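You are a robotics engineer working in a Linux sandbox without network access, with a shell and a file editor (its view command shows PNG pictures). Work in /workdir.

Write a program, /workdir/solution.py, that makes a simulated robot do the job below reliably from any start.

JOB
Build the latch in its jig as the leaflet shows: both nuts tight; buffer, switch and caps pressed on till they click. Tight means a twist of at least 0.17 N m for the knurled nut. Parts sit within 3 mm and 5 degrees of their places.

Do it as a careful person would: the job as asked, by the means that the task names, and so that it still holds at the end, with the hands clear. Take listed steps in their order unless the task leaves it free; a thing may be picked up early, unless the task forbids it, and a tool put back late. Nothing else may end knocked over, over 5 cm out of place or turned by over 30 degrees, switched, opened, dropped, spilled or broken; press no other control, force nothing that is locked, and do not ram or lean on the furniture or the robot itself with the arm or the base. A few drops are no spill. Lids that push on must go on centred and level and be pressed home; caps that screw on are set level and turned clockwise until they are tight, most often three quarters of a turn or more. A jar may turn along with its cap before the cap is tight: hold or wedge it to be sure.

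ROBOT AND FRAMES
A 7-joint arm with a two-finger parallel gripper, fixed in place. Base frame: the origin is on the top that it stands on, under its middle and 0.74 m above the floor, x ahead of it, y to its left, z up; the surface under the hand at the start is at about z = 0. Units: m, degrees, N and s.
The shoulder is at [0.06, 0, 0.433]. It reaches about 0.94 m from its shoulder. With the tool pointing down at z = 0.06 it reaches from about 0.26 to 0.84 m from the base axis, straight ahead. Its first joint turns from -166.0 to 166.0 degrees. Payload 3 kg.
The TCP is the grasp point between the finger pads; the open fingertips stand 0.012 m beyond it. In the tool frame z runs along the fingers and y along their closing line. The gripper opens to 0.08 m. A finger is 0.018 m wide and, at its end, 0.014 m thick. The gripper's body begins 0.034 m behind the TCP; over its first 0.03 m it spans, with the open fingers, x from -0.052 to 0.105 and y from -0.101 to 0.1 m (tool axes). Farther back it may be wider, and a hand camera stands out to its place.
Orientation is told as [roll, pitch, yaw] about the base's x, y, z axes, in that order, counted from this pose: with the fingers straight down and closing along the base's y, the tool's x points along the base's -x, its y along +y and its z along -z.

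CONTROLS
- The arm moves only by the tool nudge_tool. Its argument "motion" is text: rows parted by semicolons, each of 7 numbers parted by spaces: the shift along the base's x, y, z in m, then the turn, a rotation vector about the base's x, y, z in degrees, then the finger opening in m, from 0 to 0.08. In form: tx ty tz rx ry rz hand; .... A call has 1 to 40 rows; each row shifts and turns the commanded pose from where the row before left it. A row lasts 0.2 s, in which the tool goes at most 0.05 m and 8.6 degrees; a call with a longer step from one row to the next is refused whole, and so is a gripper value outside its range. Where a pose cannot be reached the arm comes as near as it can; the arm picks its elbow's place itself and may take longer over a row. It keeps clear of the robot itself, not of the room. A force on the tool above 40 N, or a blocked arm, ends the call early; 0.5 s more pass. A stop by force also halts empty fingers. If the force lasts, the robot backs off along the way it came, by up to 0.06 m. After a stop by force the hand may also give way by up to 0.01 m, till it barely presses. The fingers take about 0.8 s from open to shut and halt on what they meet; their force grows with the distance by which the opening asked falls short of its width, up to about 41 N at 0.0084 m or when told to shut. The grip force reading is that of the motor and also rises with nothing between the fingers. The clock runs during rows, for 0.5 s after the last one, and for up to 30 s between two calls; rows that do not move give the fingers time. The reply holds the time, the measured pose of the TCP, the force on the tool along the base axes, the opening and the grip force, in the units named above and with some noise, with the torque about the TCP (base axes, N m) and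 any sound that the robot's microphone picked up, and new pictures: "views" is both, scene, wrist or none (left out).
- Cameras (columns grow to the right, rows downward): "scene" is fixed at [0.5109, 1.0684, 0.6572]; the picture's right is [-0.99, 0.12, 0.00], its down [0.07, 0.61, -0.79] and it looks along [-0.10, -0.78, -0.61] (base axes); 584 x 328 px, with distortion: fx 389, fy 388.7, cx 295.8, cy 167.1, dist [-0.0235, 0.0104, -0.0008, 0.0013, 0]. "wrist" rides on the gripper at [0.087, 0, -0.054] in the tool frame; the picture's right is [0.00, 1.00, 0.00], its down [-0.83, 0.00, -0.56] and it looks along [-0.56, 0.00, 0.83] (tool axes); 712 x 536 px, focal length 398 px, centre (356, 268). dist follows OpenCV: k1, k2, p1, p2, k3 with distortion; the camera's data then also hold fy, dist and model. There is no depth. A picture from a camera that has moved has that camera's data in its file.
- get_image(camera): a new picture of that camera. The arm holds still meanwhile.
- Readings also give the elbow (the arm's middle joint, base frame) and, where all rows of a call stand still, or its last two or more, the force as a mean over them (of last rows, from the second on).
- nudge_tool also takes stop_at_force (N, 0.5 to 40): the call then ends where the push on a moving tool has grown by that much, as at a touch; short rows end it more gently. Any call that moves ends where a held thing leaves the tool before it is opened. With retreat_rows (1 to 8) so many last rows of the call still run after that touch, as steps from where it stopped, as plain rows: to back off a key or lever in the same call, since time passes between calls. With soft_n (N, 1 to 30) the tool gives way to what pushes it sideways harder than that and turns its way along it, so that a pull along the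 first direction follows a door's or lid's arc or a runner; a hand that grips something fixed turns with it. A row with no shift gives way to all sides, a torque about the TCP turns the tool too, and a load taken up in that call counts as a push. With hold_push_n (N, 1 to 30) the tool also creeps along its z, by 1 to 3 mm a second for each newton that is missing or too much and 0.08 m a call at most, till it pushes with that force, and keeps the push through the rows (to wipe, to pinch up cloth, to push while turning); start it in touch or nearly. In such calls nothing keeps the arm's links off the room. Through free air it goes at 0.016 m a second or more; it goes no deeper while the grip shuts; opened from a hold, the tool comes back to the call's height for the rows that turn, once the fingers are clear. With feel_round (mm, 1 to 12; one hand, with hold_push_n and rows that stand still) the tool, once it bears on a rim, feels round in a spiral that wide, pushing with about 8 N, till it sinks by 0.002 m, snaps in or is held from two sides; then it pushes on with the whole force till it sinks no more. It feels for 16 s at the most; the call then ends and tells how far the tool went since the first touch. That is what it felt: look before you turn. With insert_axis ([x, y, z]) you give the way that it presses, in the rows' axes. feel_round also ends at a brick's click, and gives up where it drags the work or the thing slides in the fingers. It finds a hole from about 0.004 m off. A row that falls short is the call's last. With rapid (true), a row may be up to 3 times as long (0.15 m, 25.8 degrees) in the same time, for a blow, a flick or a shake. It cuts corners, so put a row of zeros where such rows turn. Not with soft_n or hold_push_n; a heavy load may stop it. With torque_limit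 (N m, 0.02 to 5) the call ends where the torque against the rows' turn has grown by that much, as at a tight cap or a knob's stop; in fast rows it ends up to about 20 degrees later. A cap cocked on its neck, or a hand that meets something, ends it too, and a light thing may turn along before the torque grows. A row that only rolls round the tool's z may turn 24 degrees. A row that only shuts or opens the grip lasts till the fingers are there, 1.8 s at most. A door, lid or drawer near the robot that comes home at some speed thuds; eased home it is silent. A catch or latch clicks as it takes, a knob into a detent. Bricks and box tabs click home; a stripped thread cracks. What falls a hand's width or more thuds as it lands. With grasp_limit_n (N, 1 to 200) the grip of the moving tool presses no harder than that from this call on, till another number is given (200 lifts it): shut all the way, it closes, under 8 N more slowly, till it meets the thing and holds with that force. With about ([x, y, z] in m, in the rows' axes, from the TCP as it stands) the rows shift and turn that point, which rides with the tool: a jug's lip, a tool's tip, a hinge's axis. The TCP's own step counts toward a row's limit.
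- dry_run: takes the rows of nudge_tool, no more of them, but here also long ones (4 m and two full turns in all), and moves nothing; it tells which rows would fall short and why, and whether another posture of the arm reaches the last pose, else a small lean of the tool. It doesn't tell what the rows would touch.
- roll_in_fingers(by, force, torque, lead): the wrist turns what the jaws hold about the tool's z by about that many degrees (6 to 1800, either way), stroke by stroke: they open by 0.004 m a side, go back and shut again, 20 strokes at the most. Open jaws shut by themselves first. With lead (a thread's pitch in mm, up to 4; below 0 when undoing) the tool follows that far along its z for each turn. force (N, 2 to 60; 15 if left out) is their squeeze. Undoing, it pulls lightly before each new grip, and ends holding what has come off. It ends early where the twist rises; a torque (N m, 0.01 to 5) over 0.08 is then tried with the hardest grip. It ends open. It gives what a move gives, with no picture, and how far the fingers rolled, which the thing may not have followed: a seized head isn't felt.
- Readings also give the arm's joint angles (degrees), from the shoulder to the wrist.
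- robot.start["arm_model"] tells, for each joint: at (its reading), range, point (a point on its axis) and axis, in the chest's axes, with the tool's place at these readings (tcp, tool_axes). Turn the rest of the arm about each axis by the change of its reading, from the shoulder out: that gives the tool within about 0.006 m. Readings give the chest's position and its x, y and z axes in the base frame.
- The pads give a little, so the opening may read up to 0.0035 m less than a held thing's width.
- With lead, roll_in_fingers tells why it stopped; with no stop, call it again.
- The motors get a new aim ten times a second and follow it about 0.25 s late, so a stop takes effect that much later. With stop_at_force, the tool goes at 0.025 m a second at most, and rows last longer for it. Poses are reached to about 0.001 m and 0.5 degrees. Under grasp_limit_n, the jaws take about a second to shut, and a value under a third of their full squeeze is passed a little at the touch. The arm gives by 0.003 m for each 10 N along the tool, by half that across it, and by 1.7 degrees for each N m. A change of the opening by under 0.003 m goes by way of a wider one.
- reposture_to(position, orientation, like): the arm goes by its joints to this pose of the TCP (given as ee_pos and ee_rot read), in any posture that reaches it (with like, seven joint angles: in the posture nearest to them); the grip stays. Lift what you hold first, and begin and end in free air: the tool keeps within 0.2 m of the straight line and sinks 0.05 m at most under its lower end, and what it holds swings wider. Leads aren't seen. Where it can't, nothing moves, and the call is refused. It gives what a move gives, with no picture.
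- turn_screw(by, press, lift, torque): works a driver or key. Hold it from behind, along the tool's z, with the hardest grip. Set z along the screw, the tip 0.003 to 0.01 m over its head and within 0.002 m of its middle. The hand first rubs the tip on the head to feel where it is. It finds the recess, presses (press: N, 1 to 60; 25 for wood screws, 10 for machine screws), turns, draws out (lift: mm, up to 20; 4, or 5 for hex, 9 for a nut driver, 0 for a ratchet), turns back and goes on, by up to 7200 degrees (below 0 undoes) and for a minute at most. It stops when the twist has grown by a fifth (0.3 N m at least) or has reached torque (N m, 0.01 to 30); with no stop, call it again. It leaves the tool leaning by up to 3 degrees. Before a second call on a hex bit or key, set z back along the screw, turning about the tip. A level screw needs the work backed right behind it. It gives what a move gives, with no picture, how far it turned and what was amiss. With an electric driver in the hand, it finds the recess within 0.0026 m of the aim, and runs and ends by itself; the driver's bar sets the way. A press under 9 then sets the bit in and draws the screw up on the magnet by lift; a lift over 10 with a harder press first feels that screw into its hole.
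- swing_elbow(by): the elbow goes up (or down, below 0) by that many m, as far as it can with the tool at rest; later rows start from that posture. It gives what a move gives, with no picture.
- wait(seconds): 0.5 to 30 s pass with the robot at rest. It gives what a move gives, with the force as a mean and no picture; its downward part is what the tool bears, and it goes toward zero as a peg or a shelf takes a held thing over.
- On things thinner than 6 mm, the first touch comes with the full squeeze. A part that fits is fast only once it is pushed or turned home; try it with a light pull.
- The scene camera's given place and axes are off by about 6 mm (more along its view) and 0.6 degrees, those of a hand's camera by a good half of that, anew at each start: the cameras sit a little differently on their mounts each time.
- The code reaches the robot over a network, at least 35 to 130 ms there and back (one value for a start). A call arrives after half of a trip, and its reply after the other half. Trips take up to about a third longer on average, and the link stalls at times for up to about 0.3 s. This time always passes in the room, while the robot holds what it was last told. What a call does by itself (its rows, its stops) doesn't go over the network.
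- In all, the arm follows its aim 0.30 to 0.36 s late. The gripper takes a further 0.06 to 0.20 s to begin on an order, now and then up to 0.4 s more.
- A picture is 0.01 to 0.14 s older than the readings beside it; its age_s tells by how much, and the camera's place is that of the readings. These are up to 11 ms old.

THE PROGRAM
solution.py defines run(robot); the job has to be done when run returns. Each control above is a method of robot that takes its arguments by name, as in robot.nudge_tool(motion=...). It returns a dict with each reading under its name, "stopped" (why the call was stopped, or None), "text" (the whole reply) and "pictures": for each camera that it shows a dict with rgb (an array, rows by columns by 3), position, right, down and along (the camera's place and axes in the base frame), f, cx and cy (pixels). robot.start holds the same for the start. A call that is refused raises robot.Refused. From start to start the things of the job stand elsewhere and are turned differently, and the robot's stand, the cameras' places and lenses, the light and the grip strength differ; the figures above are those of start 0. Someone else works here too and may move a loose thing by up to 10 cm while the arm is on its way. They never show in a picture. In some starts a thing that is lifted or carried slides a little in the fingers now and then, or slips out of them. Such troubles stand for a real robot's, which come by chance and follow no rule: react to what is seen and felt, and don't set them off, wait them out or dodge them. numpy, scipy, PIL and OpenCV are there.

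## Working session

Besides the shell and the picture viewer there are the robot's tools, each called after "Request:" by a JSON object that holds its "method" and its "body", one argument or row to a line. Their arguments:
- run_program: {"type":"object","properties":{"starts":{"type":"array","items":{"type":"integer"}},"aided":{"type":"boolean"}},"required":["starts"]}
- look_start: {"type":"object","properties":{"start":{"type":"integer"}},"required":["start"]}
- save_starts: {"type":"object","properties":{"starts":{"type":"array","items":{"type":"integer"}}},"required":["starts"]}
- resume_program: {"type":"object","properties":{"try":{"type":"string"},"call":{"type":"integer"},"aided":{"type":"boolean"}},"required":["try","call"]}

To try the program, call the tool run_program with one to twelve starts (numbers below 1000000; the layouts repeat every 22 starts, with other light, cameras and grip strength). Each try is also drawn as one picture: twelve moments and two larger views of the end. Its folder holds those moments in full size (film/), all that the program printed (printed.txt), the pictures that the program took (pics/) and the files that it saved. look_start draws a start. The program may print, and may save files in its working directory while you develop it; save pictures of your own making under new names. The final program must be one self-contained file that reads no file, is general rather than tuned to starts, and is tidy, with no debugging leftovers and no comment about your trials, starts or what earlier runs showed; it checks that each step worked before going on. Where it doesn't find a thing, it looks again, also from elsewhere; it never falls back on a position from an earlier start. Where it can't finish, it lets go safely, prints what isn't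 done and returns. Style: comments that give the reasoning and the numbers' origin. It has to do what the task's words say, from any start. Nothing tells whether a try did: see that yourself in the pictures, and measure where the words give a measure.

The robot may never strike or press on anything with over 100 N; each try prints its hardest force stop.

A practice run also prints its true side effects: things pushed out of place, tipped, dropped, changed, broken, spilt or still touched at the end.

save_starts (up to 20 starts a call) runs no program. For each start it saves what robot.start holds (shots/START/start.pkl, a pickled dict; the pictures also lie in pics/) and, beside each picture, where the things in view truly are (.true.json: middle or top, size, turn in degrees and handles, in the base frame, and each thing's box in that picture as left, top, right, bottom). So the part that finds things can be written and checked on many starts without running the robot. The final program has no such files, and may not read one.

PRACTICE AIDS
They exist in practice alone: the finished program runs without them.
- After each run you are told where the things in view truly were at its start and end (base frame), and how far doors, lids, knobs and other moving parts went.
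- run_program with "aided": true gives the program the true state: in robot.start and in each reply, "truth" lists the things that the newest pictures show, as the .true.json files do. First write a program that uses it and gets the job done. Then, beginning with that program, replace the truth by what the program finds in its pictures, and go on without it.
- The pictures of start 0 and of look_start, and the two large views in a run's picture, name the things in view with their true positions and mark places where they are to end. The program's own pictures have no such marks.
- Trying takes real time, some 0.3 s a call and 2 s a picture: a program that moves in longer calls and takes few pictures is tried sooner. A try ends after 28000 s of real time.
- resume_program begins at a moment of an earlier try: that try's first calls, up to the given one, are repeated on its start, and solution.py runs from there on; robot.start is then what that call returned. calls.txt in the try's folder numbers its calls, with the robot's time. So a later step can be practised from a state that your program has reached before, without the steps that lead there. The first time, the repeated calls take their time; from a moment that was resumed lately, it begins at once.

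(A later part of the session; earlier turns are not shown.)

```bash
cd /workdir; cat src/j_handle.py; cat dev/rec.py dev/main_mech.py dev/main_data.py dev/util.py dev/ed.py dev/mk_state.py
```

```text
# ---------------------------------------------------------------------------------------------
# Picking up and putting down
# ---------------------------------------------------------------------------------------------

TOUCH = 4.0         # newtons: well above the force reading's noise of about 0.5 N
# Tilts about the closing line. Beyond them the camera, or the box opposite it, would touch the bench.
TILTS = (0, -12, 12, -22, 22, -28, 30, 38, 46, 52, 58)
TOPPLED = 35.0      # a part that leans more than this cannot be taken from its own "above"


class Grasp:
    """A way to take a part: the grip, the tool's pose and the angle by which the closing line is askew."""

    def __init__(self, grip, tool, skew=0.0):
        self.grip, self.tool, self.skew = grip, tool, skew
        self.opening = WIDEST
        self.direct = False         # whether the part can go into the latch held like this

    def cramp(self, cloud):
        """Chooses the opening. Returns a cost that grows as the hand's room shrinks, infinite if there is none."""
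        passed = [self.tool @ pose(z=-12), shifted(self.tool, z=LIFT / 2), shifted(self.tool, z=LIFT)]
        for play in (8, 4):
            self.opening = self.grip.width + play + 0.4 * abs(self.skew)
            room = clearance(self.tool, self.opening, cloud)
            if (room > 0 and all(clearance(tool, self.opening, cloud) > 0 for tool in passed)
                    and (self.skew or clearance(self.tool, self.grip.width + 3, cloud) > 0)):
                return -1.5 * min(room, 2) - play / 2
        return math.inf


def tool_on(grip, angle, tilt=0.0):
    """The tool's pose, in a part's frame, with its closing line at this angle and tilted about it."""
    c, s = math.cos(math.radians(tilt)), abs(math.sin(math.radians(tilt)))
    # At a steep tilt only the pads' lower corner is left to take the part, so that goes to the grip's place.
    return (pose(*grip.place[:2], grip.tip + FINGERTIP * c + 9 * s, angle - 90)
            @ pose(grip.aside + max(FINGERTIP * s - 9 * c, 0)) @ screw(turn=(0, tilt, 0)) @ DOWN)


def grasps_from_above(thing, grip, straight):
    """(cost, grasp) for a part that is about upright."""
    # The pads turn a thin wall into line as they close, or else hold it by its ends.
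    skews = (0,) if straight or grip.width > 20 else (0, -12, 12, -24, 24)
    angles = ([(a, 0) for a in range(0, 360, 10)] if grip.angle is None else
              [(grip.angle + flip + skew, skew) for flip in (0, 180) for skew in skews])
    for (angle, skew), tilt in itertools.product(angles, (0,) if straight else TILTS):
        # Taking it a little higher up may get the camera over the robot's stand.
        for higher in (0, 2.5) if tilt > 45 else (0,):
            yield abs(tilt) / 10 + abs(skew) / 5 + higher, Grasp(grip, thing.at @ pose(z=higher) @ tool_on(grip, angle, tilt), skew)


def grasps_from_aside(thing, grip):
    """(cost, grasp) for a toppled part. With the closing line about level, tilting the hand about it
    one way to pick and the other way to put down turns the part by up to 74 degrees."""
    kind, level = thing.kind, math.degrees(math.atan2(-thing.at[2, 0], thing.at[2, 1]))
    for angle in level + np.arange(0, 360, 15) if grip.angle is None else (grip.angle, grip.angle + 180):
        across = thing.at[:3, :3] @ heading(angle)
        slope = math.degrees(math.asin(np.clip(across[2], -1, 1)))
        for tilt, share in itertools.product(TILTS if abs(slope) < 32 else (), (0.5, 0.7)):
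            waist = apply(thing.at, grip.place + (0, 0, share * kind.shape.high[2]))
            tool = (pose(*waist, math.degrees(math.atan2(across[1], across[0])) - 90)
                    @ screw(turn=(slope, 0, 0)) @ screw(turn=(0, tilt, 0)) @ DOWN)
            # The nearer the waist comes to the pads' corner, the more room the hand has, and the worse it holds.
            for x, z in itertools.product((0, -4, 4), (3, 6, 9)):
                grasp = Grasp(grip, tool @ pose(-x, 0, -z))
                if apply(grasp.tool, [(-9, 0, FINGERTIP), (9, 0, FINGERTIP)])[:, 2].min() > 1:
                    lean = lean_of(set_down(kind, inv(grasp.tool) @ thing.at, grip.width))
                    lean = min(lean, 180 - lean) if kind.reversible else lean
                    yield lean / 4 + abs(slope) / 6 + abs(x) / 4 + z / 3, grasp


def set_down(kind, in_hand, opening):
    """The pose, on the bench at the origin, in which the hand can leave a part most nearly upright."""
    tool, turns = inv(in_hand), np.arange(-180, 180, 2)
    axis = unit(tool[:3, 1] * (1, 1, 0))
    ups = Rotation.from_rotvec(-turns[:, None] * axis, degrees=True).apply((0, 0, 1))
    corners = apply(tool, corners_of(hand_boxes(opening)).reshape(-1, 3)) @ ups.T
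    feet = (kind.shape.hull @ ups.T).min(0)
    free = (corners[:16].min(0) > feet + 0.5) & (corners[16:].min(0) > feet + 4)      # the pads' corners come first
    i = np.argmin(np.abs(wrap(turns, 180 if kind.reversible else 360)) + 200 * ~free + 400 * (ups @ tool[:3, 2] > -0.5))
    at = screw((0, 0, -feet[i]), turns[i] * axis)
    return shifted(at, *-apply(at, kind.shape.middle)[:2])


def effort(a, b):
    """A measure of how far the hand has to turn between two poses, with a dislike of the wrist's stops."""
    a, b = stance_of(a), stance_of(b)
    return abs(a[3] - b[3]) / 60 + max(0.0, abs(b[3] - 45) - 120) / 15


class Handler(Scout):
    grasp = None        # how the held part was taken
    doubt = None        # where a part fell, or was not found as expected

    def deliveries(self, kind, in_hand, grip, goal, cloud, start):
        """(cost, tool pose with the part seated, height at which to let go) for each way to hold a
        part at its goal, the best first."""
        options = []
        square = 0 if kind.period else yaw_of(DOWN @ in_hand)       # counts a round part's turns from the latch's axes
        for turn in np.arange(0, 360, kind.period or 5):
            tool = goal @ pose(yaw=turn + square) @ inv(in_hand)
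            if within_reach(tool) and within_reach(shifted(tool, z=60)):
                for early in np.unique(np.linspace(0, grip.early, 5)):
                    room = clearance(shifted(tool, z=early), grip.width + 3, cloud)
                    if room > -0.5:
                        options.append((effort(start, tool) - 3 * min(room, 1.5) - 0.5 * min(room, 3) + 0.4 * early, tool, early))
                    if room > 1.5:
                        break
        return sorted(options, key=lambda option: option[0])

    def grasps(self, thing, goal, ways=(True, False)):
        """Ways to pick a thing up, the best first. Those from straight above that also suit the
        latch come before those that only serve to move it to a better spot or to stand it up."""
        kind, cloud, lean = thing.kind, self.room.cloud(close_to=thing), lean_of(thing.at)
        nearby = cloud[np.linalg.norm(cloud[:, :3] - thing.middle, axis=1) < 330]
        for direct in ways if lean < 8 else (False,):
            options = []
            for grip in kind.grips + ([] if direct else kind.spare_grips):
                onward = None
                for cost, grasp in grasps_from_above(thing, grip, direct) if lean < TOPPLED else grasps_from_aside(thing, grip):
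                    if not within_reach(grasp.tool):
                        continue
                    if direct and (kind.period or onward is None):
                        onward = self.deliveries(kind, inv(grasp.tool) @ thing.at, grip, goal, cloud, grasp.tool)
                    if onward or not direct:
                        cost += effort(self.arm.tool, grasp.tool) + (onward[0][0] if direct else 2 * (grip not in kind.grips))
                        grasp.direct = direct
                        options.append((cost, grasp))
            options.sort(key=lambda option: option[0])
            # Room for the fingers takes long to work out, so it is done a batch at a time.
            for i in range(0, len(options), 80):
                batch = [(cost + grasp.cramp(nearby), grasp) for cost, grasp in options[i:i + 80]]
                yield from (grasp for cost, grasp in sorted(batch, key=lambda option: option[0]) if cost < math.inf)

    def examine(self, kind, place):
        for view in self.look_round(place):
            self.note(view)

    def locate(self, kind):
        """A loose thing of this kind, searched for if none is known."""
        near, self.doubt = self.doubt, None
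        if near is not None:
            self.examine(kind, near)
        for height in (200.0,):
            views = self.sweep(near=near, height=height)
            while not self.known(kind):
                view = next(views, None)
                if view is None:
                    break
                self.note(view)
        things = self.known(kind) or [thing for thing in self.room.loose if thing.kind is kind]
        if not things:
            raise Trouble(f"no {kind.name} was found")
        return max(things, key=lambda thing: thing.score)

    def see_again(self, thing):
        """Measures a thing's place anew, unless the robot's stand hides it. If it is no longer there,
        forgets it and returns False."""
        room, kind, view = self.room, thing.kind, self.look()
        if behind_boxes(apply(thing.at, kind.shape.skin), view.eye, STAND[None]).mean() > 0.4:
            return True
        if thing.stands:
            self.note(view)
            again = [other for other in room.loose if other.kind is kind and other.overlaps(thing)]
            room.loose = [other for other in room.loose if other not in again]
            fresh = settle(view, kind, again[0].at, least_in_sight=0.2) if again else Thing(kind, thing.at, 0.0)
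            # Of the turns in which it looks the same, the one nearest to the former is kept.
            turn = yaw_of(inv(thing.at) @ fresh.at)
            at, score = fresh.at @ pose(yaw=(wrap(turn, kind.period) if kind.period else 0) - turn), fresh.score
        else:
            room.loose.remove(thing)
            fit = Fit([view], kind.shape, thing.at, (1.5, 1.5, 0.2, 1, 1, 4), reaches=(5, 3, 2, 2), screens=room.latch())
            at, score = fit.at, fit.support + 0.1
        log('  seen', kind.name, apply(at, kind.shape.middle) - thing.middle, turn_between(thing.at, at), round(score, 2))
        if score > 0.55:
            thing.at, thing.score, thing.detail = at, score, 2.0
            room.loose.append(thing)
        return score > 0.55

    def approach(self, thing, goal):
        """Brings the open fingers just before a thing, by way of a look from farther off. Returns
        the grasp, or None if the thing is no longer where it was."""
        for close in (False, True):
            for grasp in itertools.islice(self.grasps(thing, goal), 25):
                tips = apply(grasp.tool, [(x, 0, FINGERTIP) for x in (-9, 9)])[:, 2].min()
                back = max((thing.corners[:, 2].max() + 8 - tips) / -grasp.tool[2, 2], 12)
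                stop = grasp.tool @ pose(z=-back if close else -65)
                if self.travel(stop, grasp.opening, then=line(stop, grasp.tool)):
                    break
            else:
                raise Trouble(f"the {thing.kind.name} cannot be reached")
            log('approach', thing.kind.name, close, grasp.direct, stance_of(grasp.tool), grasp.grip.width, grasp.opening, self.arm.reply['joint angles'])
            before = Thing(thing.kind, thing.at)
            if not self.see_again(thing):
                return None
        grasp.tool = thing.at @ inv(before.at) @ grasp.tool
        return grasp if thing.matches(before) else None

    def check_grip(self, screens=()):
        """Measures how the part sits in the fingers now. Returns the view, or None if the part is not
        made out. A shift along the line of sight hardly shows, so a plain slide down the pads is the
        preferred explanation."""
        held, shape = self.held, self.held.kind.shape
        if self.arm.width < 0.5 * self.grasp.grip.width:
            raise Trouble(f"the {held.kind.name} slipped out of the fingers")
        view = self.look()
        step = min(1.0, math.degrees(0.5 / shape.radius))
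        turns = np.arange(-round(15 / step), round(15 / step) + 1) * step
        slips = np.array(list(itertools.product(np.arange(-1.5, 1.6, 0.5), np.arange(-4, 10, 0.25), turns)))
        moves = np.tile(np.eye(4), (len(slips), 1, 1))
        moves[:, :3, :3] = Rotation.from_euler("y", slips[:, 2:], degrees=True).as_matrix()
        moves[:, ::2, 3] = slips[:, :2]
        poses = view.tool @ moves @ held.at
        best = np.argmax(view.edge_scores(shape, view.tool @ held.at, poses, screens) - np.abs(slips) @ (0.04, 0.002, 0.005))
        fit = Fit([view], shape, poses[best], (0.015 * shape.radius, 0.5, 1, 0.7, 0.7, 2 if held.kind.period else 0),
                  frame=view.tool, reaches=(2.5, 2, 1.5), screens=screens)
        log('  grip', round(self.arm.width, 1), slips[best], 'moved', (inv(view.tool) @ fit.at @ inv(held.at))[:3, 3], turn_between(held.at, inv(view.tool) @ fit.at), round(fit.support, 2))
        if fit.support < 0.4:
            return None
        held.at = inv(view.tool) @ fit.at
        return view

    def pick(self, thing, grasp):
        """Grips a thing and lifts it, unless the fingers meet something on their way or shut on nothing."""
        arm, room, grip, start = self.arm, self.room, grasp.grip, self.arm.aim
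        room.loose.remove(thing)
        if not arm.lower(grasp.tool, 3, TOUCH, back=-grasp.tool[:3, 2]):
            arm.set_fingers(0, look=True)
            if arm.width > 0.6 * grip.width:
                # While it still rests where it was, one picture tells just how the pads have taken it.
                view, place = self.look(), apply(thing.at, grip.place + (0, 0, grip.tip))
                centred = place - view.tool[:3, 1] * apply(inv(view.tool), place)[1] * (1, 1, 0)
                starts = [pose(*centred, share * grasp.skew) @ pose(*-place) @ thing.at for share in (1, 0.5, 0)]
                slack = (2, 2, 0, 0, 0, 4 if thing.kind.period else 0) if thing.stands else (2, 2, 0.5, 2, 2, 6)
                fit = max((Fit([view], thing.kind.shape, at, slack, reaches=reaches, screens=room.latch())
                           for at in starts for reaches in ((3, 2, 2), (8, 6, 4, 3, 2, 2))), key=lambda fit: fit.support)
                self.held, self.grasp = Thing(thing.kind, inv(view.tool) @ (fit.at if fit.support > 0.4 else starts[0])), grasp
                log('shut', round(arm.width, 1), grip.width, arm.reply['grasp_force'], arm.reply['force'], 'middle', self.held.middle, 'moved', apply(fit.at, grip.place) - apply(thing.at, grip.place), turn_between(thing.at, fit.at), round(fit.support, 2))
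                stopped = arm.rise(room.lift_for(thing))
                if stopped:
                    raise Trouble(f"the {thing.kind.name} was not lifted: {stopped}")
                return
            arm.set_fingers(grasp.opening)
        log('MISSED', thing.kind.name, (arm.tool - grasp.tool)[:3, 3], arm.width)
        arm.follow(line(arm.aim, start, 10))

    def fetch(self, kind, goal):
        """Ends with a part of this kind in the fingers, held so that it can go to its goal."""
        for _ in range(8):
            thing = self.locate(kind)
            self.straighten()
            grasp = self.approach(thing, goal)
            if grasp:
                self.pick(thing, grasp)
            if not self.held:
                self.doubt = thing.middle
            # The back plate seldom finds room on the full bench, but the empty jig has room for any grasp.
            elif grasp.direct or kind is BACK and self.deliveries(kind, self.held.at, grasp.grip, goal, self.room.cloud(), grasp.tool):
                return
            else:
                self.set_aside(goal)
        raise Trouble(f"the {kind.name} could not be picked up")

    def free_places(self, kind, rest):
        """Poses like `rest` on the bench with room all round the part, the handiest first."""
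        room, arm = self.room, self.arm
        cloud = room.cloud()
        taken = cKDTree(cloud[cloud[:, 2] < 150, :2])
        spots = apply(room.jig, patch((-350, -250, 0), (700, 0, 0), (0, 330, 0), 20))
        reach = np.linalg.norm(spots[:, :2] - SHOULDER[:2], axis=1)
        spots, reach = (values[(reach > 320) & (reach < 700)] for values in (spots, reach))
        cost = np.linalg.norm(spots - arm.tool[:3, 3], axis=1) + 2 * np.abs(reach - 480)
        outline = apply(rest, kind.shape.skin[::math.ceil(len(kind.shape.skin) / 150)])
        now, options = yaw_of(arm.tool @ inv(rest @ inv(self.held.at))), []
        for turn in range(-180, 180, 30):
            gaps = taken.query(spots[:, None, :2] + apply(pose(yaw=now + turn), outline)[:, :2])[0].min(1)
            options += [(cost[i] - 8 * min(gaps[i], 50) + abs(turn) / 2, pose(*spots[i], now + turn) @ rest)
                        for i in np.flatnonzero((gaps > 12) & ~room.over_jig(spots))]
        return [at for _, at in sorted(options, key=lambda option: option[0])]

    def set_aside(self, goal=None):
        """Stands the held part on a free spot of the bench, as upright as the hand can; given its goal,
        so that it can be taken there from straight above."""
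        arm, held, cloud, opening = self.arm, self.held, self.room.cloud(), self.grasp.opening
        rest = set_down(held.kind, held.at, opening)
        upright = lean_of(rest) < 1
        places = self.free_places(held.kind, rest)
        for choosy, at in itertools.chain(zip(itertools.repeat(upright and goal is not None), places[:300:3]),
                                          zip(itertools.repeat(False), places[::3])):
            thing, tool = Thing(held.kind, at, detail=2.0), at @ inv(held.at)
            if (within_reach(tool) and clearance(tool, opening, cloud) > -1
                    and (not choosy or next(self.grasps(thing, goal, [True]), None))
                    and self.travel(shifted(tool, z=LIFT), then=[tool])):
                break
        else:
            raise Trouble(f"there is no room to put the {held.kind.name} down")
        sure = self.check_grip() and upright
        tool = (at if sure else tool @ held.at) @ inv(held.at)
        tool = shifted(tool, z=-apply(tool, held.corners)[:, 2].min())
        if not arm.lower(shifted(tool, z=4), 3, TOUCH):
            arm.lower(shifted(tool, z=-8), 1, TOUCH)
        log('aside', held.kind.name, 'lean', round(lean_of(rest)), stance_of(tool), (arm.tool - tool)[:3, 3], arm.reply['force'])
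        self.let_go(opening, thing.corners[:, 2].max() + 15)
        if sure:
            self.room.loose.append(thing)
        else:
            self.doubt = thing.middle

    def let_go(self, opening, rise, look=False):
        self.held = None
        self.arm.set_fingers(opening)
        self.arm.rise(4, 2)
        self.arm.rise(rise, look=look)


# ---- development only ----
import pickle, time, traceback, zlib, base64, os
np.set_printoptions(precision=2, suppress=True, linewidth=170, legacy='1.25')
class TimeUp(Exception): pass
class Rec:
    CAP = 4200
    def __init__(s, robot):
        s._r = robot; s.start = robot.start; s.Refused = robot.Refused; s.n = 0; s.t0 = time.time()
        s._f = open('rec.pkl', 'wb'); s._dump(('start', {}, robot.start))
    def _dump(s, x):
        name, kw, r = x
        if isinstance(r, dict) and r.get('pictures'):
            r = dict(r); P = {}
            for c, p in r['pictures'].items():
                f = f'im{s.n:04d}{c[0]}.jpg'; cv2.imwrite(f, np.ascontiguousarray(p['rgb'][..., ::-1]), [cv2.IMWRITE_JPEG_QUALITY, 98, cv2.IMWRITE_JPEG_SAMPLING_FACTOR, cv2.IMWRITE_JPEG_SAMPLING_FACTOR_444]); P[c] = {**p, 'rgb': f}
            r['pictures'] = P
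        pickle.dump((name, kw, r), s._f); s._f.flush()
    def __getattr__(s, name):
        f = getattr(s._r, name)
        def g(**kw):
            s.n += 1
            if time.time() - s.t0 > s.CAP: log('TIME UP'); raise TimeUp()
            try: r = f(**kw)
            except s.Refused as e:
                s._dump((name, kw, 'REFUSED ' + str(e))); log('refused', name, e); raise
            s._dump((name, kw, r)); return r
        return g
_LOG = None; REC = None
def log(*a):
    global _LOG
    if _LOG is None: _LOG = open('log.txt', 'w')
    print(f'[{REC.n if REC else 0}]', *a, file=_LOG, flush=True)
def state_of(s):
    T=lambda t:(KINDS.index(t.kind),t.at,t.score,t.detail)
    g=s.grasp
    return dict(jig=s.room.jig,leaflet=s.room.leaflet,loose=[T(t) for t in s.room.loose],fitted=[T(t) for t in s.room.fitted],held=s.held and T(s.held),
        gm=s.arm.given_mount,me=s.arm.mount_error,aim=s.arm.aim,opening=s.arm.opening,bench=s.bench_colour,grasp=g and (dict(vars(g.grip)),g.tool,g.opening,g.direct),doubt=s.doubt,done=s.done)
def checkpoint(s,tag,**extra):
    with open('states.pkl','ab') as f: pickle.dump((REC.n,tag,{**state_of(s),**extra}),f)
    log('checkpoint',tag)
def restore(cls,robot,d):
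    robot.start=dict(robot.start); robot.start['pictures']=robot._r.get_image(camera='wrist')['pictures'] if not (robot.start.get('pictures') or {}).get('wrist') else robot.start['pictures']
    s=cls(robot);T=lambda t:Thing(KINDS[t[0]],*t[1:])
    s.room.jig=d['jig'];s.room.add_leaflet(d['leaflet']);s.room.loose=[T(t) for t in d['loose']];s.room.fitted=[T(t) for t in d['fitted']];s.held=d['held'] and T(d['held'])
    s.arm.given_mount=d['gm'];s.arm.mount_error=d['me'];s.arm.opening=d['opening'];s.arm.aim=d.get('aim',s.arm.aim);s.bench_colour=d['bench'];s.doubt=d.get('doubt');s.done=len(s.room.fitted)
    if d.get('grasp'):
        g=Grip(0,0,0,0,0);vars(g).update(d['grasp'][0]);s.grasp=Grasp(g,d['grasp'][1]);s.grasp.opening,s.grasp.direct=d['grasp'][2:]
    return s
STATE=None
def log_call(arm,control,heard):
    if heard: log('  ',heard)
    st=arm.reply['stopped']
    if st and 'force on the tool changed' not in st: log('   stopped:',st[:150])
def begin(robot):
    global REC
    REC = robot = Rec(robot)
    if STATE: return restore(Builder,robot,STATE)
    s=Builder(robot); s.survey(); m=s.arm.mount_error
    log('jig',s.room.jig[:3,3],yaw_of(s.room.jig),m[:3,3],turn_between(np.eye(4),m))
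    log([(t.kind.name,t.middle[:2].round().tolist(),round(float(t.score),2)) for t in s.room.loose])
    checkpoint(s,'survey')
    return s
def run(robot):
    s=begin(robot)
    try: s.build()
    except (Trouble,TimeUp) as e: log('GAVE UP',e); print('gave up',e)
    else: log('DONE',s.arm.reply['time'])
KTAB={(0.193, 0.105): 1, (0.781, 0.394): 3, (0.834, 0.34): 4, (0.773, 0.267): 5, (0.793, 0.396): 7, (0.133, 0.764): 9, (0.384, 0.69): 9, (0.248, 0.321): 12, (0.743, 0.23): 14, (0.343, 0.656): 12, (0.713, 0.46): 11, (0.353, 0.619): 15}

def drop_and_look(s,kind,latch,rng):
    arm,room=s.arm,s.room
    step=next(st for st in STEPS if st.kind is kind)
    goal=shifted(room.jig,z=DECK)@pose(*step.place,step.level)
    if latch:
        spot=apply(room.jig,(rng.uniform(-70,70),rng.uniform(-30,30),0))
        before=[]
        for v in s.look_round(apply(room.jig,(0,0,30))): before.append(v)
        checkpoint(s,'before')
    thing=s.locate(kind)
    keep=s.grasps; s.grasps=lambda t,g,ways=(False,): keep(t,g,(False,))
    try: g=s.approach(thing,goal)
    finally: del s.grasps
    if not g: return
    s.pick(thing,g)
    if not s.held: return
    if latch:
        tool=shifted(arm.aim,*(spot-arm.aim[:3,3])*(1,1,0)); tool=shifted(tool,z=room.clear_height()-apply(tool,s.held.corners)[:,2].min())
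        if not s.travel(tool,look=False): return s.set_aside()
    else:
        rest=set_down(kind,s.held.at,g.opening); places=s.free_places(kind,rest)
        for at in places[::7]:
            tool=shifted(at@inv(s.held.at),z=rng.uniform(30,55))@screw(turn=(rng.uniform(-20,20),rng.uniform(-25,40),0))
            if within_reach(tool) and clearance(tool,WIDEST,room.cloud(),s.held)>3 and s.travel(tool,look=False): break
        else: return s.set_aside()
    s.held=None; where=arm.tool[:3,3]
    d=heading(rng.uniform(0,360))*(4 if latch else 10)
    arm.follow([shifted(arm.aim,*(d*i+(0,0,i))) for i in range(1,5)],g.grip.width+10)
    arm.rise(25)
    n0=REC.n
    views=s.look_round(np.r_[where[:2],30 if latch else 10])
    tr=[t for t in arm.reply.get('truth',[]) if t['name']==kind.name]
    log('DROP',kind.name,latch,where,len(views),[(t['centre'],t['tilt']) for t in tr])
    checkpoint(s,'drop',kind=KINDS.index(kind),where=where,n0=n0,latch=latch)
    for t in tr:
        c=np.array(t['centre'])*1000
        if not any(np.linalg.norm(o.middle-c)<8 for o in room.loose+room.fitted):
            room.fixed.append(keep_off(apply(pose(*c)@pose(*-kind.shape.middle),kind.shape.skin),4))
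def run(robot):
    bp=[t for t in robot.start['truth'] if t['name']=='back plate'][0]['centre'][:2]
    k=KTAB[min(KTAB,key=lambda c:math.dist(c,bp))]
    s=begin(robot); rng=np.random.default_rng(int(bp[0]*1000))
    rest=[st.kind for st in STEPS[k:]]; del STEPS[k:]
    try: s.build(); log('BUILT',k)
    except Trouble as e: log('GAVE UP',e); print('gave up',e); return
    STEPS.extend(Step(kd,(0,0),30,30) for kd in rest)
    on=[]
    for kd in rest:
        if kd not in on and kd is not COVER and len(on)<3: on.append(kd)
    for kd in on: rest.remove(kd)
    if COVER in rest: rest.remove(COVER); rest.append(COVER)
    for kd,latch in [(kd,True) for kd in on]+[(kd,False) for kd in rest]:
        try:
            if s.known(kd): drop_and_look(s,kd,latch or kd is COVER and k>4,rng)
        except Trouble as e:
            log('TROUBLE',e)
            try: s.recover(); s.doubt=None
            except Trouble as e: log('GAVE UP',e); return
    log('DONE')
exec(open('/workdir/dev/load.py').read())
def overlay(view,items,img=None,z=1,screens=(),col=(255,0,255)):
    img=view.rgb.copy() if img is None else img
    if z!=1 and img.shape[0]==view.rgb.shape[0]: img=cv2.resize(img,None,fx=z,fy=z,interpolation=cv2.INTER_CUBIC)
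    for shape,at in items:
        k,o=view.edges_of(shape,at,screens)
        if len(k):
          for p in (view.project(apply(at,shape.points[k]))+0.5)*z-0.5: cv2.circle(img,(int(round(p[0])),int(round(p[1]))),0,col,-1)
    return img
def mkview(v):
    rgb=cv2.imdecode(v[0],1);return View(dict(rgb=rgb,f=398.1,cx=356.,cy=268.),v[1].copy(),v[2],v[3])
def survey(path):
    d=pickle.load(open(path+'/survey.pkl','rb'));d['views']=[mkview(v) for v in d['views']];return d
def save(name,ims,cols=2):
    ims=list(ims);h=max(i.shape[0] for i in ims);w=max(i.shape[1] for i in ims)
    ims=[cv2.copyMakeBorder(i,0,h-i.shape[0],0,w-i.shape[1],cv2.BORDER_CONSTANT) for i in ims]
    while len(ims)%cols: ims.append(ims[0]*0)
    cv2.imwrite(name,np.vstack([np.hstack(ims[r:r+cols]) for r in range(0,len(ims),cols)])[...,::-1])
def records(path):
    out=[]
    with open(path+'/rec.pkl','rb') as f:
        while True:
            try: n,kw,r=pickle.load(f)
            except EOFError: return out
            if isinstance(r,dict) and r.get('pictures'):
                for p in r['pictures'].values(): p['rgb']=cv2.imdecode(p['rgb'],1)
            out.append((n,kw,r))
def states(run):
    S=[]
    with open(f'runs/{run}/states.pkl','rb') as f:
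        while True:
            try: S.append(pickle.load(f))
            except EOFError: return S
def viewat(R,i,st):
    r=R[i][2];p=r['pictures']['wrist'];g=camera_pose(p);return View(p,g@st['me'],g@inv(st['gm']),next(x[2]['grip_width'] for x in R[i::-1] if isinstance(x[2],dict) and 'grip_width' in x[2])*1000)
def records(path):
    out=[]
    if not path.startswith('runs'): path='runs/'+path
    with open(path+'/rec.pkl','rb') as f:
        while True:
            try: n,kw,r=pickle.load(f)
            except EOFError: return out
            if isinstance(r,dict) and r.get('pictures'):
                for p in r['pictures'].values(): p['file']=path+'/'+p['rgb'] if isinstance(p['rgb'],str) else None
            out.append((n,kw,r))
def viewat(R,i,st):
    r=R[i][2];p=dict(r['pictures']['wrist']);p['rgb']=cv2.imread(p['file'])[...,::-1] if p['file'] else cv2.imdecode(p['rgb'],1)
    g=camera_pose(p);v=View(p,g@st['me'],g@inv(st['gm']),next(x[2]['grip_width'] for x in R[i::-1] if isinstance(x[2],dict) and 'grip_width' in x[2])*1000)
    v.sort_colours(st['bench']);return v
def things(L): return [Thing(KINDS[t[0]],*t[1:]) for t in L]
def room_of(st):
    r=Room();r.jig=st['jig'];r.add_leaflet(st['leaflet']);r.loose=things(st['loose']);r.fitted=things(st['fitted']);return r
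class FakeArm:
    def __init__(s,st): s.tool=s.aim=st['aim'];s.given_mount=st['gm']
def builder_of(st):
    b=Builder.__new__(Builder);b.room=room_of(st);b.arm=FakeArm(st);b.held=st['held'] and things([st['held']])[0];return b
def sub(f,a,b,n=1):
    f='/workdir/src/'+f if '/' not in f else f
    s=open(f).read(); assert s.count(a)>=1,(f,a); open(f,'w').write(s.replace(a,b) if n==0 else s.replace(a,b,n))
def between(f,a,b,new):
    f='/workdir/src/'+f if '/' not in f else f
    s=open(f).read(); i=s.index(a); j=s.index(b,i) if b else len(s); open(f,'w').write(s[:i]+new+s[j:])
import pickle,sys,base64,zlib
run,call=sys.argv[1],int(sys.argv[2])
S=[]
with open(f'runs/{run}/states.pkl','rb') as f:
    while True:
        try: S.append(pickle.load(f))
        except EOFError: break
print([(n,t) for n,t,_ in S])
d=[s for n,t,s in S if n==call][-1]
open('dev/state.py','w').write(f'STATE=pickle.loads(zlib.decompress(base64.b64decode({base64.b64encode(zlib.compress(pickle.dumps(d)))!r})))\n')
```

```bash
cd /workdir; cat /tmp/t7.py; echo -----; cat /tmp/t8.py; ls runs | tail -30; cat dev/load.py; df -h /workdir | tail -1
```

```text
exec(open('/workdir/dev/util.py').read())
D=pickle.load(open('dev/drops020.pkl','rb'));RR={}
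def views(d):
    R=RR.setdefault(d['run'],None) or records(d['run']);RR[d['run']]=R
    return [viewat(R,i,d['st']) for i in d['idx']]
if __name__=='__main__':
  ims=[]
  for k in (0,1,2,3,4,8,11,12,13,19,22,23):
    d=D[k];c=np.array(d['truth']['centre'])*1000
    for v in views(d)[:3]:
        p=v.project(c);h=int((KINDS[d['st']['kind']].shape.radius+14)*v.scale(c))
        ims.append(cv2.resize(cv2.getRectSubPix(v.rgb,(2*h,2*h),tuple(p)),(160,160),interpolation=cv2.INTER_CUBIC));cv2.putText(ims[-1],str(k),(2,14),0,0.5,(255,255,0))
  save('pics/p3.png',ims,9)
-----
exec(open('/tmp/t7.py').read().split("if __name__")[0])
sel=[int(a) for a in sys.argv[2:]] or range(len(D));ims=[]
for k in sel:
    d=D[k];st=d['st'];kind=KINDS[st['kind']];V=views(d);room=room_of(st);t0=time.time()
    for v in V: room.hide_surroundings(v)
    known=room.latch()+[(t.kind.shape,t.at) for t in room.loose]
    for e in D[:k]:
        if e['run']==d['run'] and e['truth']:
            for v in V: v.mask(np.array(e['truth']['centre'])*1000+corners_of(np.array([(-1,-1,-1),(1,1,1)]))*KINDS[e['st']['kind']].shape.size*0.75) if KINDS[e['st']['kind']].colour==kind.colour else 0
    C=[Clues(v,kind.colour,known) for v in V];c=np.array(d['truth']['centre'])*1000 if d['truth'] else np.zeros(3);out=[];best=None
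    for spot in itertools.islice(likely_spots(C,kind.shape,st['where'],170),3):
        T=sorted([verify(V,kind,at,room.latch()) for at in search_spot(C,kind,spot)],key=lambda t:-t.score)
        out.append(f'spot {(spot-c).round()} -> {(T[0].middle-c).round(1)} '+' '.join(f'{lean_of(t.at):.0f}:{t.score:.2f}' for t in T[:4]))
        if best is None or T[0].score>best.score: best=T[0]
        if best.score>0.6: break
    print(k,kind.name,'true lean',d['truth'] and d['truth']['tilt'],f'{time.time()-t0:.0f}s',*out,sep='\n   ' if len(out)>1 else ' ',flush=True)
    if best:
      for v in V[:3]:
        p=v.project(best.middle);h=int((kind.shape.radius+14)*v.scale(best.middle));im=overlay(v,[(kind.shape,best.at)],z=2)
        ims.append(cv2.resize(cv2.getRectSubPix(im,(4*h,4*h),tuple(2*p+.5)),(160,160),interpolation=cv2.INTER_AREA));cv2.putText(ims[-1],str(k),(2,14),0,0.5,(255,255,0))
save(sys.argv[1],ims,9)
013_start0
014_start0
015_start0
016_start0
017_start0
018_start0
019_start23
019_start24
019_start25
019_start29
019_start30
019_start31
019_start33
019_start35
019_start38
019_start40
019_start41
019_start43
020_start1
020_start20
020_start24
020_start25
020_start31
020_start33
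020_start35
020_start38
020_start40
020_start41
020_start43
020_start7
import glob,pickle,json,time,sys
def log(*a): pass
def log_call(*a): pass
def checkpoint(*a): pass
for _f in sorted(glob.glob('/workdir/src/*.py')): exec(compile(open(_f).read(),_f,'exec'))
np.set_printoptions(precision=2,suppress=True,linewidth=170)
BYNAME={k.name:k for k in KINDS}
def truepose(t):
    k=BYNAME[t['name']];m=k.shape.middle
    return pose(t['centre'][0]*1000,t['centre'][1]*1000,0,t['yaw'])@pose(-m[0],-m[1],0)
def truth(i):
    d={}
    for c in ('scene','wrist'):
        for t in json.load(open(f'/workdir/shots/{i%22}/pics/000_{c}.true.json'))['things']:
            if t['name'] in BYNAME: d[(t['name'],tuple(t['centre']))]=t
    return list(d.values())
/dev/vda        252G  2.4G   79G   3% /
```

View /workdir/start0/pics/000_scene.png

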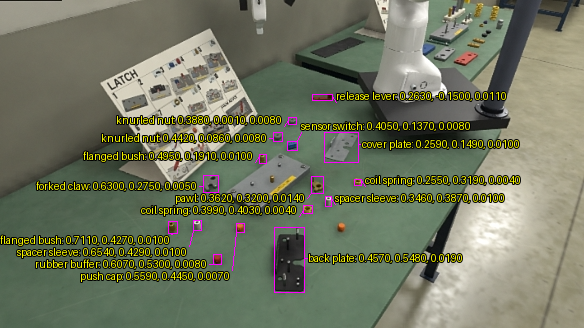

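```bash
cd /workdir; grep -h "placed" runs/020_*/log.txt runs/019_*/log.txt | sed 's/^\[[0-9]*\] //' | python3 -c "
import sys,re,collections
D=collections.defaultdict(list)
for l in sys.stdin:
    m=re.match(r'placed (.*?) \[(.*?)\] (\S+) support (\S+) (\d+) colour \[(.*?)\]',l)
    if not m: continue
    x=list(map(float,m[2].split()));D[m[1]].append((max(map(abs,x)),abs(float(m[3])),float(m[4]),int(m[5]),float(m[6].split()[0])))
import numpy as np
for k,v in D.items():
    v=np.array(v);print(k,len(v),'off max',np.sort(v[:,0])[-2:],'yaw',np.sort(v[:,1])[-2:],'support min',np.sort(v[:,2])[:3],'count',v[:,3].min(),'colour',np.sort(v[:,4])[:3])
"; grep -H "TROUBLE" runs/020_*/log.txt runs/019_*/log.txt | cut -c1-170 | head -50
```

```text
back plate 21 off max [0.8  0.86] yaw [0.4  0.42] support min [0.69 0.77 0.79] count 480.0 colour [0.92 0.97 0.98]
sensor switch 21 off max [0.84 0.97] yaw [179.92 179.93] support min [0.76 0.79 0.8 ] count 176.0 colour [0.82 0.84 0.85]
rubber buffer 21 off max [0.95 1.17] yaw [139.95 149.81] support min [0.96 0.97 0.97] count 57.0 colour [0.59 0.59 1.  ]
flanged bush 39 off max [1.15 1.23] yaw [160.17 160.21] support min [0.62 0.66 0.68] count 148.0 colour [0.89 0.89 0.89]
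forked claw 16 off max [0.84 1.17] yaw [2.63 3.05] support min [0.51 0.52 0.53] count 190.0 colour [0.87 0.87 0.88]
pawl 13 off max [0.92 1.39] yaw [1.27 2.43] support min [0.69 0.81 0.82] count 178.0 colour [0.81 0.82 0.83]
coil spring 26 off max [1.16 1.19] yaw [179.88 179.91] support min [0.73 0.76 0.79] count 126.0 colour [0.89 0.89 0.9 ]
spacer sleeve 20 off max [0.8 1.1] yaw [174.96 175.28] support min [0.74 0.74 0.8 ] count 117.0 colour [1. 1. 1.]
cover plate 6 off max [0.82 0.86] yaw [0.29 0.52] support min [0.65 0.65 0.66] count 388.0 colour [1. 1. 1.]
knurled nut 7 off max [0.68 0.85] yaw [155.07 164.96] support min [0.67 0.75 0.76] count 131.0 colour [0.99 1.   1.  ]
release lever 3 off max [0.49 0.91] yaw [0.23 0.71] support min [0.81 0.86 0.87] count 222.0 colour [0.93 0.94 0.94]
push cap 6 off max [0.6 0.7] yaw [114.89 115.37] support min [0.94 0.94 0.97] count 106.0 colour [0.84 0.84 0.85]
runs/020_start1/log.txt:[111] TROUBLE a part slipped out of the fingers [277.9 452.   90.8] 0.0
runs/020_start24/log.txt:[138] TROUBLE the forked claw cannot be reached [193.4 271.9 144.9] 80.0
runs/020_start24/log.txt:[139] TROUBLE the forked claw cannot be reached [193.4 271.9 144.9] 80.0
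runs/020_start24/log.txt:[140] TROUBLE the forked claw cannot be reached [193.4 271.9 144.9] 80.0
runs/020_start24/log.txt:[141] TROUBLE the forked claw cannot be reached [193.3 271.9 144.9] 80.0
runs/020_start24/log.txt:[142] TROUBLE the forked claw cannot be reached [193.4 271.9 144.9] 80.0
runs/020_start24/log.txt:[143] TROUBLE the forked claw cannot be reached [193.4 271.9 144.9] 80.0
runs/020_start25/log.txt:[130] TROUBLE a part slipped out of the fingers [170.1 324.9  90.4] 0.3
runs/020_start25/log.txt:[251] TROUBLE the pawl could not be picked up [ 28.4 243.6  49.7] 12.5
runs/020_start35/log.txt:[309] TROUBLE the spacer sleeve could not be picked up [139.5 233.5  43.5] 22.4
runs/020_start38/log.txt:[30] TROUBLE there is no room to put the back plate down [212.3  86.5  59.2] 5.8
runs/020_start38/log.txt:[30] TROUBLE there is no room to put the back plate down [212.3  86.5  59.2] 5.8
runs/020_start38/log.txt:[30] TROUBLE there is no room to put the back plate down [212.3  86.5  59.2] 5.8
runs/020_start38/log.txt:[30] TROUBLE there is no room to put the back plate down [212.3  86.5  59.2] 5.8
runs/020_start38/log.txt:[30] TROUBLE there is no room to put the back plate down [212.3  86.5  59.2] 5.8
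runs/020_start38/log.txt:[30] TROUBLE there is no room to put the back plate down [212.3  86.5  59.2] 5.8
runs/020_start40/log.txt:[214] TROUBLE a part slipped out of the fingers
runs/020_start40/log.txt:[217] TROUBLE the spacer sleeve cannot be reached
runs/020_start41/log.txt:[50] TROUBLE a part slipped out of the fingers [624.4 308.9  67.1] 0.1
runs/020_start41/log.txt:[153] TROUBLE a part slipped out of the fingers
runs/020_start43/log.txt:[142] TROUBLE a part slipped out of the fingers
runs/020_start7/log.txt:[48] TROUBLE a part slipped out of the fingers [726.8 431.3  56.6] 0.0
runs/020_start7/log.txt:[94] TROUBLE the rubber buffer cannot be brought to its place [450.5 234.4  46.2] 12.8
runs/019_start24/log.txt:[141] TROUBLE the forked claw cannot be reached [462.9 201.  107.4] 16.1
runs/019_start24/log.txt:[148] TROUBLE the forked claw cannot be reached [448.2 188.4 102.7] 80.10000000000001
runs/019_start24/log.txt:[155] TROUBLE the forked claw cannot be reached [452.9 169.3 103.1] 80.10000000000001
runs/019_start24/log.txt:[162] TROUBLE the forked claw cannot be reached [437.6 155.9 103.3] 80.10000000000001
runs/019_start25/log.txt:[38] TROUBLE the arm was stopped on its way: stopped in row 1: the held thing left the tool; the commanded pose is now the measured one [159.9 75
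runs/019_start25/log.txt:[99] TROUBLE the rubber buffer did not click [193.2 509.5  43.2] 13.299999999999999
runs/019_start25/log.txt:[119] TROUBLE the rubber buffer cannot be brought to its place [ 62.7 479.3  47.1] 13.4
runs/019_start25/log.txt:[158] TROUBLE the arm was stopped on its way: stopped in row 8: the held thing left the tool; the commanded pose is now the measured one [159.9 5
runs/019_start25/log.txt:[307] TROUBLE the pawl could not be picked up [ 29.4 233.   48.6] 13.0
runs/019_start25/log.txt:[386] TROUBLE the pawl could not be picked up [ 29.7 232.   49.9] 12.8
runs/019_start25/log.txt:[473] TROUBLE the pawl could not be picked up [ 27.2 232.9  48.5] 12.8
runs/019_start25/log.txt:[558] TROUBLE the pawl could not be picked up [ 28.2 231.6  50.6] 12.9
runs/019_start31/log.txt:[781] TROUBLE the nut did not get tight [600.2 192.9  67.6] 24.299999999999997
runs/019_start31/log.txt:[802] TROUBLE the knurled nut did not go on [599.4 189.6  79.1] 23.5
runs/019_start31/log.txt:[828] TROUBLE the knurled nut did not go on [598.5 190.2  81.7] 23.400000000000002
runs/019_start31/log.txt:[853] TROUBLE the knurled nut did not go on [603.4 193.6  81.7] 23.5
runs/019_start33/log.txt:[203] TROUBLE the pawl could not be picked up [174.  144.4  50.9] 13.5
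runs/019_start33/log.txt:[277] TROUBLE the pawl could not be picked up [175.9 143.9  50.2] 13.2
runs/019_start33/log.txt:[351] TROUBLE the pawl could not be picked up [175.  143.7  50.1] 13.4
runs/019_start33/log.txt:[425] TROUBLE the pawl could not be picked up [175.1 143.4  49.6] 13.100000000000001
runs/019_start35/log.txt:[321] TROUBLE the spacer sleeve could not be picked up [135.1 219.6  41. ] 22.1
runs/019_start35/log.txt:[443] TROUBLE the spacer sleeve could not be picked up [136.1 219.2  42.9] 21.6
runs/019_start35/log.txt:[560] TROUBLE the spacer sleeve could not be picked up [136.7 219.5  42.1] 22.0
runs/019_start35/log.txt:[676] TROUBLE the spacer sleeve could not be picked up [136.1 220.   41.6] 21.9
runs/019_start38/log.txt:[30] TROUBLE there is no room to put the back plate down [212.4  85.9  58.5] 5.8
runs/019_start40/log.txt:[237] TROUBLE the arm was stopped on its way: stopped in row 11: the held thing left the tool; the commanded pose is now the measured one [490.8 
runs/019_start40/log.txt:[252] TROUBLE the arm was stopped on its way: stopped in row 8: the held thing left the tool; the commanded pose is now the measured one [566.6 3
```

```bash
cd /workdir; sed -n 1,70p runs/020_start7/log.txt | cut -c1-220
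```

```text
[36] elbow before [12.5, 8.0, 36.9, 151.4, 41.2, 31.6, 47.1] [289.9 329.5 200.3]
[37] elbow after [12.5, 8.0, 36.9, 151.4, 41.2, 31.6, 47.1] [289.9 329.4 200.4]
[39] jig [480.56 155.36   0.  ] -135.0693681739216 [-1.11  0.72 -4.98] [-0.01  0.11  0.35]
[39] [('push cap', [661.0, 246.0], 0.95), ('rubber buffer', [449.0, 236.0], 0.96), ('forked claw', [85.0, 11.0], 0.6), ('cover plate', [304.0, -39.0], 0.93), ('knurled nut', [200.0, -51.0], 0.79), ('spacer sleeve', [786.
[39] checkpoint survey
[41] approach back plate False False [794.05  32.99  28.61   1.87   0.39 -11.99] 6 14.0 [22.4, 66.6, 14.4, 69.0, -20.4, 34.8, 7.7]
[41]   seen back plate [0.38 0.13 0.  ] [0.   0.   0.31] 0.91
[43] approach back plate True False [794.6   32.98  28.61   2.19   0.46 -11.99] 6 14.0 [23.9, 73.6, 13.8, 60.8, -20.2, 35.8, 6.8]
[43]   seen back plate [-0.38 -0.34  0.  ] [ 0.    0.   -0.08] 0.91
[45] shut 5.8 6 26.0 [0.5, -0.5, 0.1] middle [-2.7  29.95 10.03] moved [ 0.69 -0.57  0.  ] [0.  0.  0.2] 0.85
[48]    stopped: stopped in row 1: the held thing left the tool; the commanded pose is now the measured one
[48] TROUBLE a part slipped out of the fingers [726.8 431.3  56.6] 0.0
[48] checkpoint trouble
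[57] approach back plate False False [792.17  32.89  28.61 151.74  -5.68 -10.57] 6 14.0 [15.2, 71.2, 29.3, 64.9, -47.6, 44.5, -127.6]
[57]   seen back plate [0.53 0.02 0.  ] [ 0.    0.   -0.07] 0.88
[59] approach back plate True False [792.59  32.87  28.61 151.68  -5.69 -10.56] 6 14.0 [17.0, 77.5, 28.3, 57.6, -47.2, 44.3, -129.7]
[59]   seen back plate [-0.33 -0.09  0.  ] [-0.    0.    0.06] 0.86
[61] shut 5.8 6 26.2 [0.2, 0.6, 0.7] middle [-12.84 -28.8    7.47] moved [0.03 1.64 0.  ] [0.   0.   0.16] 0.82
[64]   grip 5.8 [0. 0. 0.] moved [ 0.31 -0.05 -0.34] [-0.19  0.1  -0.29] 0.74
[64] over [423.52  17.87  48.1  106.72 -10.97  -3.57] early 0.0 room 10.4 [11.9, 31.1, 0.0, 140.4, -69.5, 11.4, -44.4]
[66] seat err [0.12 0.22 7.3 ] [ 0.07 -0.23 -0.02] [1.6, 0.2, -3.2] height 7.4
[66] checkpoint seat back plate
[67]   grip 5.8 [0. 0. 0.] moved [ 0.1  -0.03 -0.04] [ 0.05  0.23 -0.09] 0.85
[68]    stopped: stopped in row 3: it sank and bears again, or is held from two sides; the commanded pose is now the measured one
[68] felt err (tool axes) [ 0.47 -0.91  0.1 ] height -0.0
[71] placed back plate [-0.8  0.1] -0.05 support 0.79 754 colour [1.   0.99] hand said [-0.73  0.77] 138.9
[71] checkpoint back plate
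[73] approach sensor switch False True [555.01  53.31  15.   138.59  -0.    -0.  ] 24 32.0 [16.2, 48.2, 33.1, 117.3, -53.4, 30.5, -103.3]
[73]   seen sensor switch [-0.12  0.04 -0.  ] [-0.    0.   -0.32] 0.94
[75] approach sensor switch True True [554.97  53.32  15.   138.26  -0.    -0.  ] 24 32.0 [19.2, 53.2, 29.1, 114.2, -56.6, 27.9, -100.7]
[75]   seen sensor switch [0.22 0.43 0.  ] [-0.    0.    0.32] 0.9
[77] shut 23.5 24 26.2 [0.6, -0.4, -0.2] middle [ 0.81 -0.35  5.84] moved [-0.39  0.44 -0.  ] [0.   0.   1.34] 0.73
[81]   grip 23.5 [ 0.   -0.25  0.  ] moved [-0.01  0.01 -0.08] [-0.17 -0.23  0.87] 0.95
[81]   plate [-0.54 -0.  ] 0.13 0.85 651
[81] over [493.51  24.89  38.16 109.88  -0.12  -0.28] early 0.0 room 2.7 [-2.3, 37.5, 20.8, 130.8, -42.9, 18.3, -78.0]
[83]    heard: snap
[83] seat err [ 0.64 -0.44  0.04] [-0.01  0.02  0.13] [0.4, 0.2, 0.0] height 0.0
[83] checkpoint seat sensor switch
[87] placed sensor switch [0.19 0.  ] -179.71 support 0.89 178 colour [0.87 1.  ] hand said [-0.14  0.76] 167.7
[87] checkpoint sensor switch
[89] approach rubber buffer False True [455.46  30.99  18.5  109.01   0.     0.  ] 14 22.0 [3.0, 34.4, 19.4, 137.5, -48.4, 14.4, -73.4]
[89]   seen rubber buffer [-0.08  0.    0.  ] [-0.  0.  0.] 0.96
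[91] approach rubber buffer True True [455.39  30.99  18.5  109.01   0.     0.  ] 14 22.0 [9.7, 42.2, 11.9, 132.8, -54.2, 9.6, -67.8]
[91]   seen rubber buffer [ 0.5  -0.11 -0.  ] [-0. -0.  0.] 0.96
[93] shut 12.8 14 25.9 [-0.2, 0.2, 0.4] middle [-3.29 -0.33  8.66] moved [-1.08  2.04  0.  ] [-0. -0. -0.] 0.71
[94] TROUBLE the rubber buffer cannot be brought to its place [450.5 234.4  46.2] 12.8
[94] checkpoint trouble
[96]   grip 12.8 [0. 0. 1.] moved [ 0.03 -0.   -0.06] [-0.19  1.15 -0.  ] 0.83
[98] aside rubber buffer lean 0 [471.95  35.64  15.99 104.46   1.39   0.11] [-0.27  0.02 -1.19] [-1.2, 0.0, 1.1]
[103] approach rubber buffer False True [471.86  35.85  18.2  104.17   0.     0.  ] 14 22.0 [7.4, 36.2, 20.7, 134.4, -47.7, 16.4, -69.3]
[103]   seen rubber buffer [ 0.51 -0.46  0.3 ] [-0.  0.  0.] 0.97
[105] approach rubber buffer True True [472.    35.76  18.5  104.26   0.     0.  ] 14 22.0 [12.7, 43.6, 14.3, 129.8, -52.6, 12.3, -65.0]
[105]   seen rubber buffer [-0.12  0.17  0.  ] [-0. -0.  0.] 0.97
[107] shut 13.2 14 26.1 [0.6, -0.4, -0.6] middle [-1.12 -0.2  11.92] moved [0.57 1.29 0.  ] [ 0. -0.  0.] 0.64
[110]   grip 13.2 [0. 0. 0.] moved [ 0.01 -0.13  0.06] [ 0.22 -0.08 -0.  ] 0.9
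[110]   plate [-0.1  -0.12] 0.01 0.84 582
[110] over [459.08  18.72  42.68 -63.78   0.02  -0.32] early 0.0 room 1.2 [28.0, 30.9, -5.9, 140.3, 16.3, 9.3, 51.5]
[112] seat err [ 0.21 -0.35  6.02] [-0.05  0.09 -0.04] [0.5, -0.3, 0.7] height 6.0
[112] checkpoint seat rubber buffer
[113]   grip 13.2 [0. 0. 0.] moved [ 0.02 -0.03  0.03] [-0.06 -0.03 -0.  ] 0.89
[114]    heard: snap
[114]    stopped: stopped in row 3: it sank and bears again, or is held from two sides; the commanded pose is now the measured one
[114] felt err (tool axes) [-0.54 -0.24  0.78] height -0.8
[118] placed rubber buffer [ 0.3 -0.3] -50.25 support 0.98 99 colour [1. 1.] hand said [0.18 0.55] 231.2
[118] checkpoint rubber buffer
[120] approach flanged bush False True [546.91  34.87  20.   -64.87  -0.     0.  ] 13 21.0 [41.9, 38.2, -5.7, 123.5, 10.7, 18.8, 57.1]
[120]   seen flanged bush [-0.57 -0.71 -0.  ] [ 0. -0. -0.] 0.91
[123] approach flanged bush True True [546.04  34.84  20.   -64.84   0.     0.  ] 13 21.0 [40.7, 45.2, -4.3, 120.2, 11.5, 15.0, 56.5]
[123]   seen flanged bush [-0.03 -0.18 -0.  ] [ 0. -0. -0.] 0.9
[125] shut 12.2 13 26.0 [0.8, -0.5, 0.0] middle [ 1.05 -0.21 11.3 ] moved [-0.35 -1.08  0.  ] [0. 0. 0.] 0.71
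```

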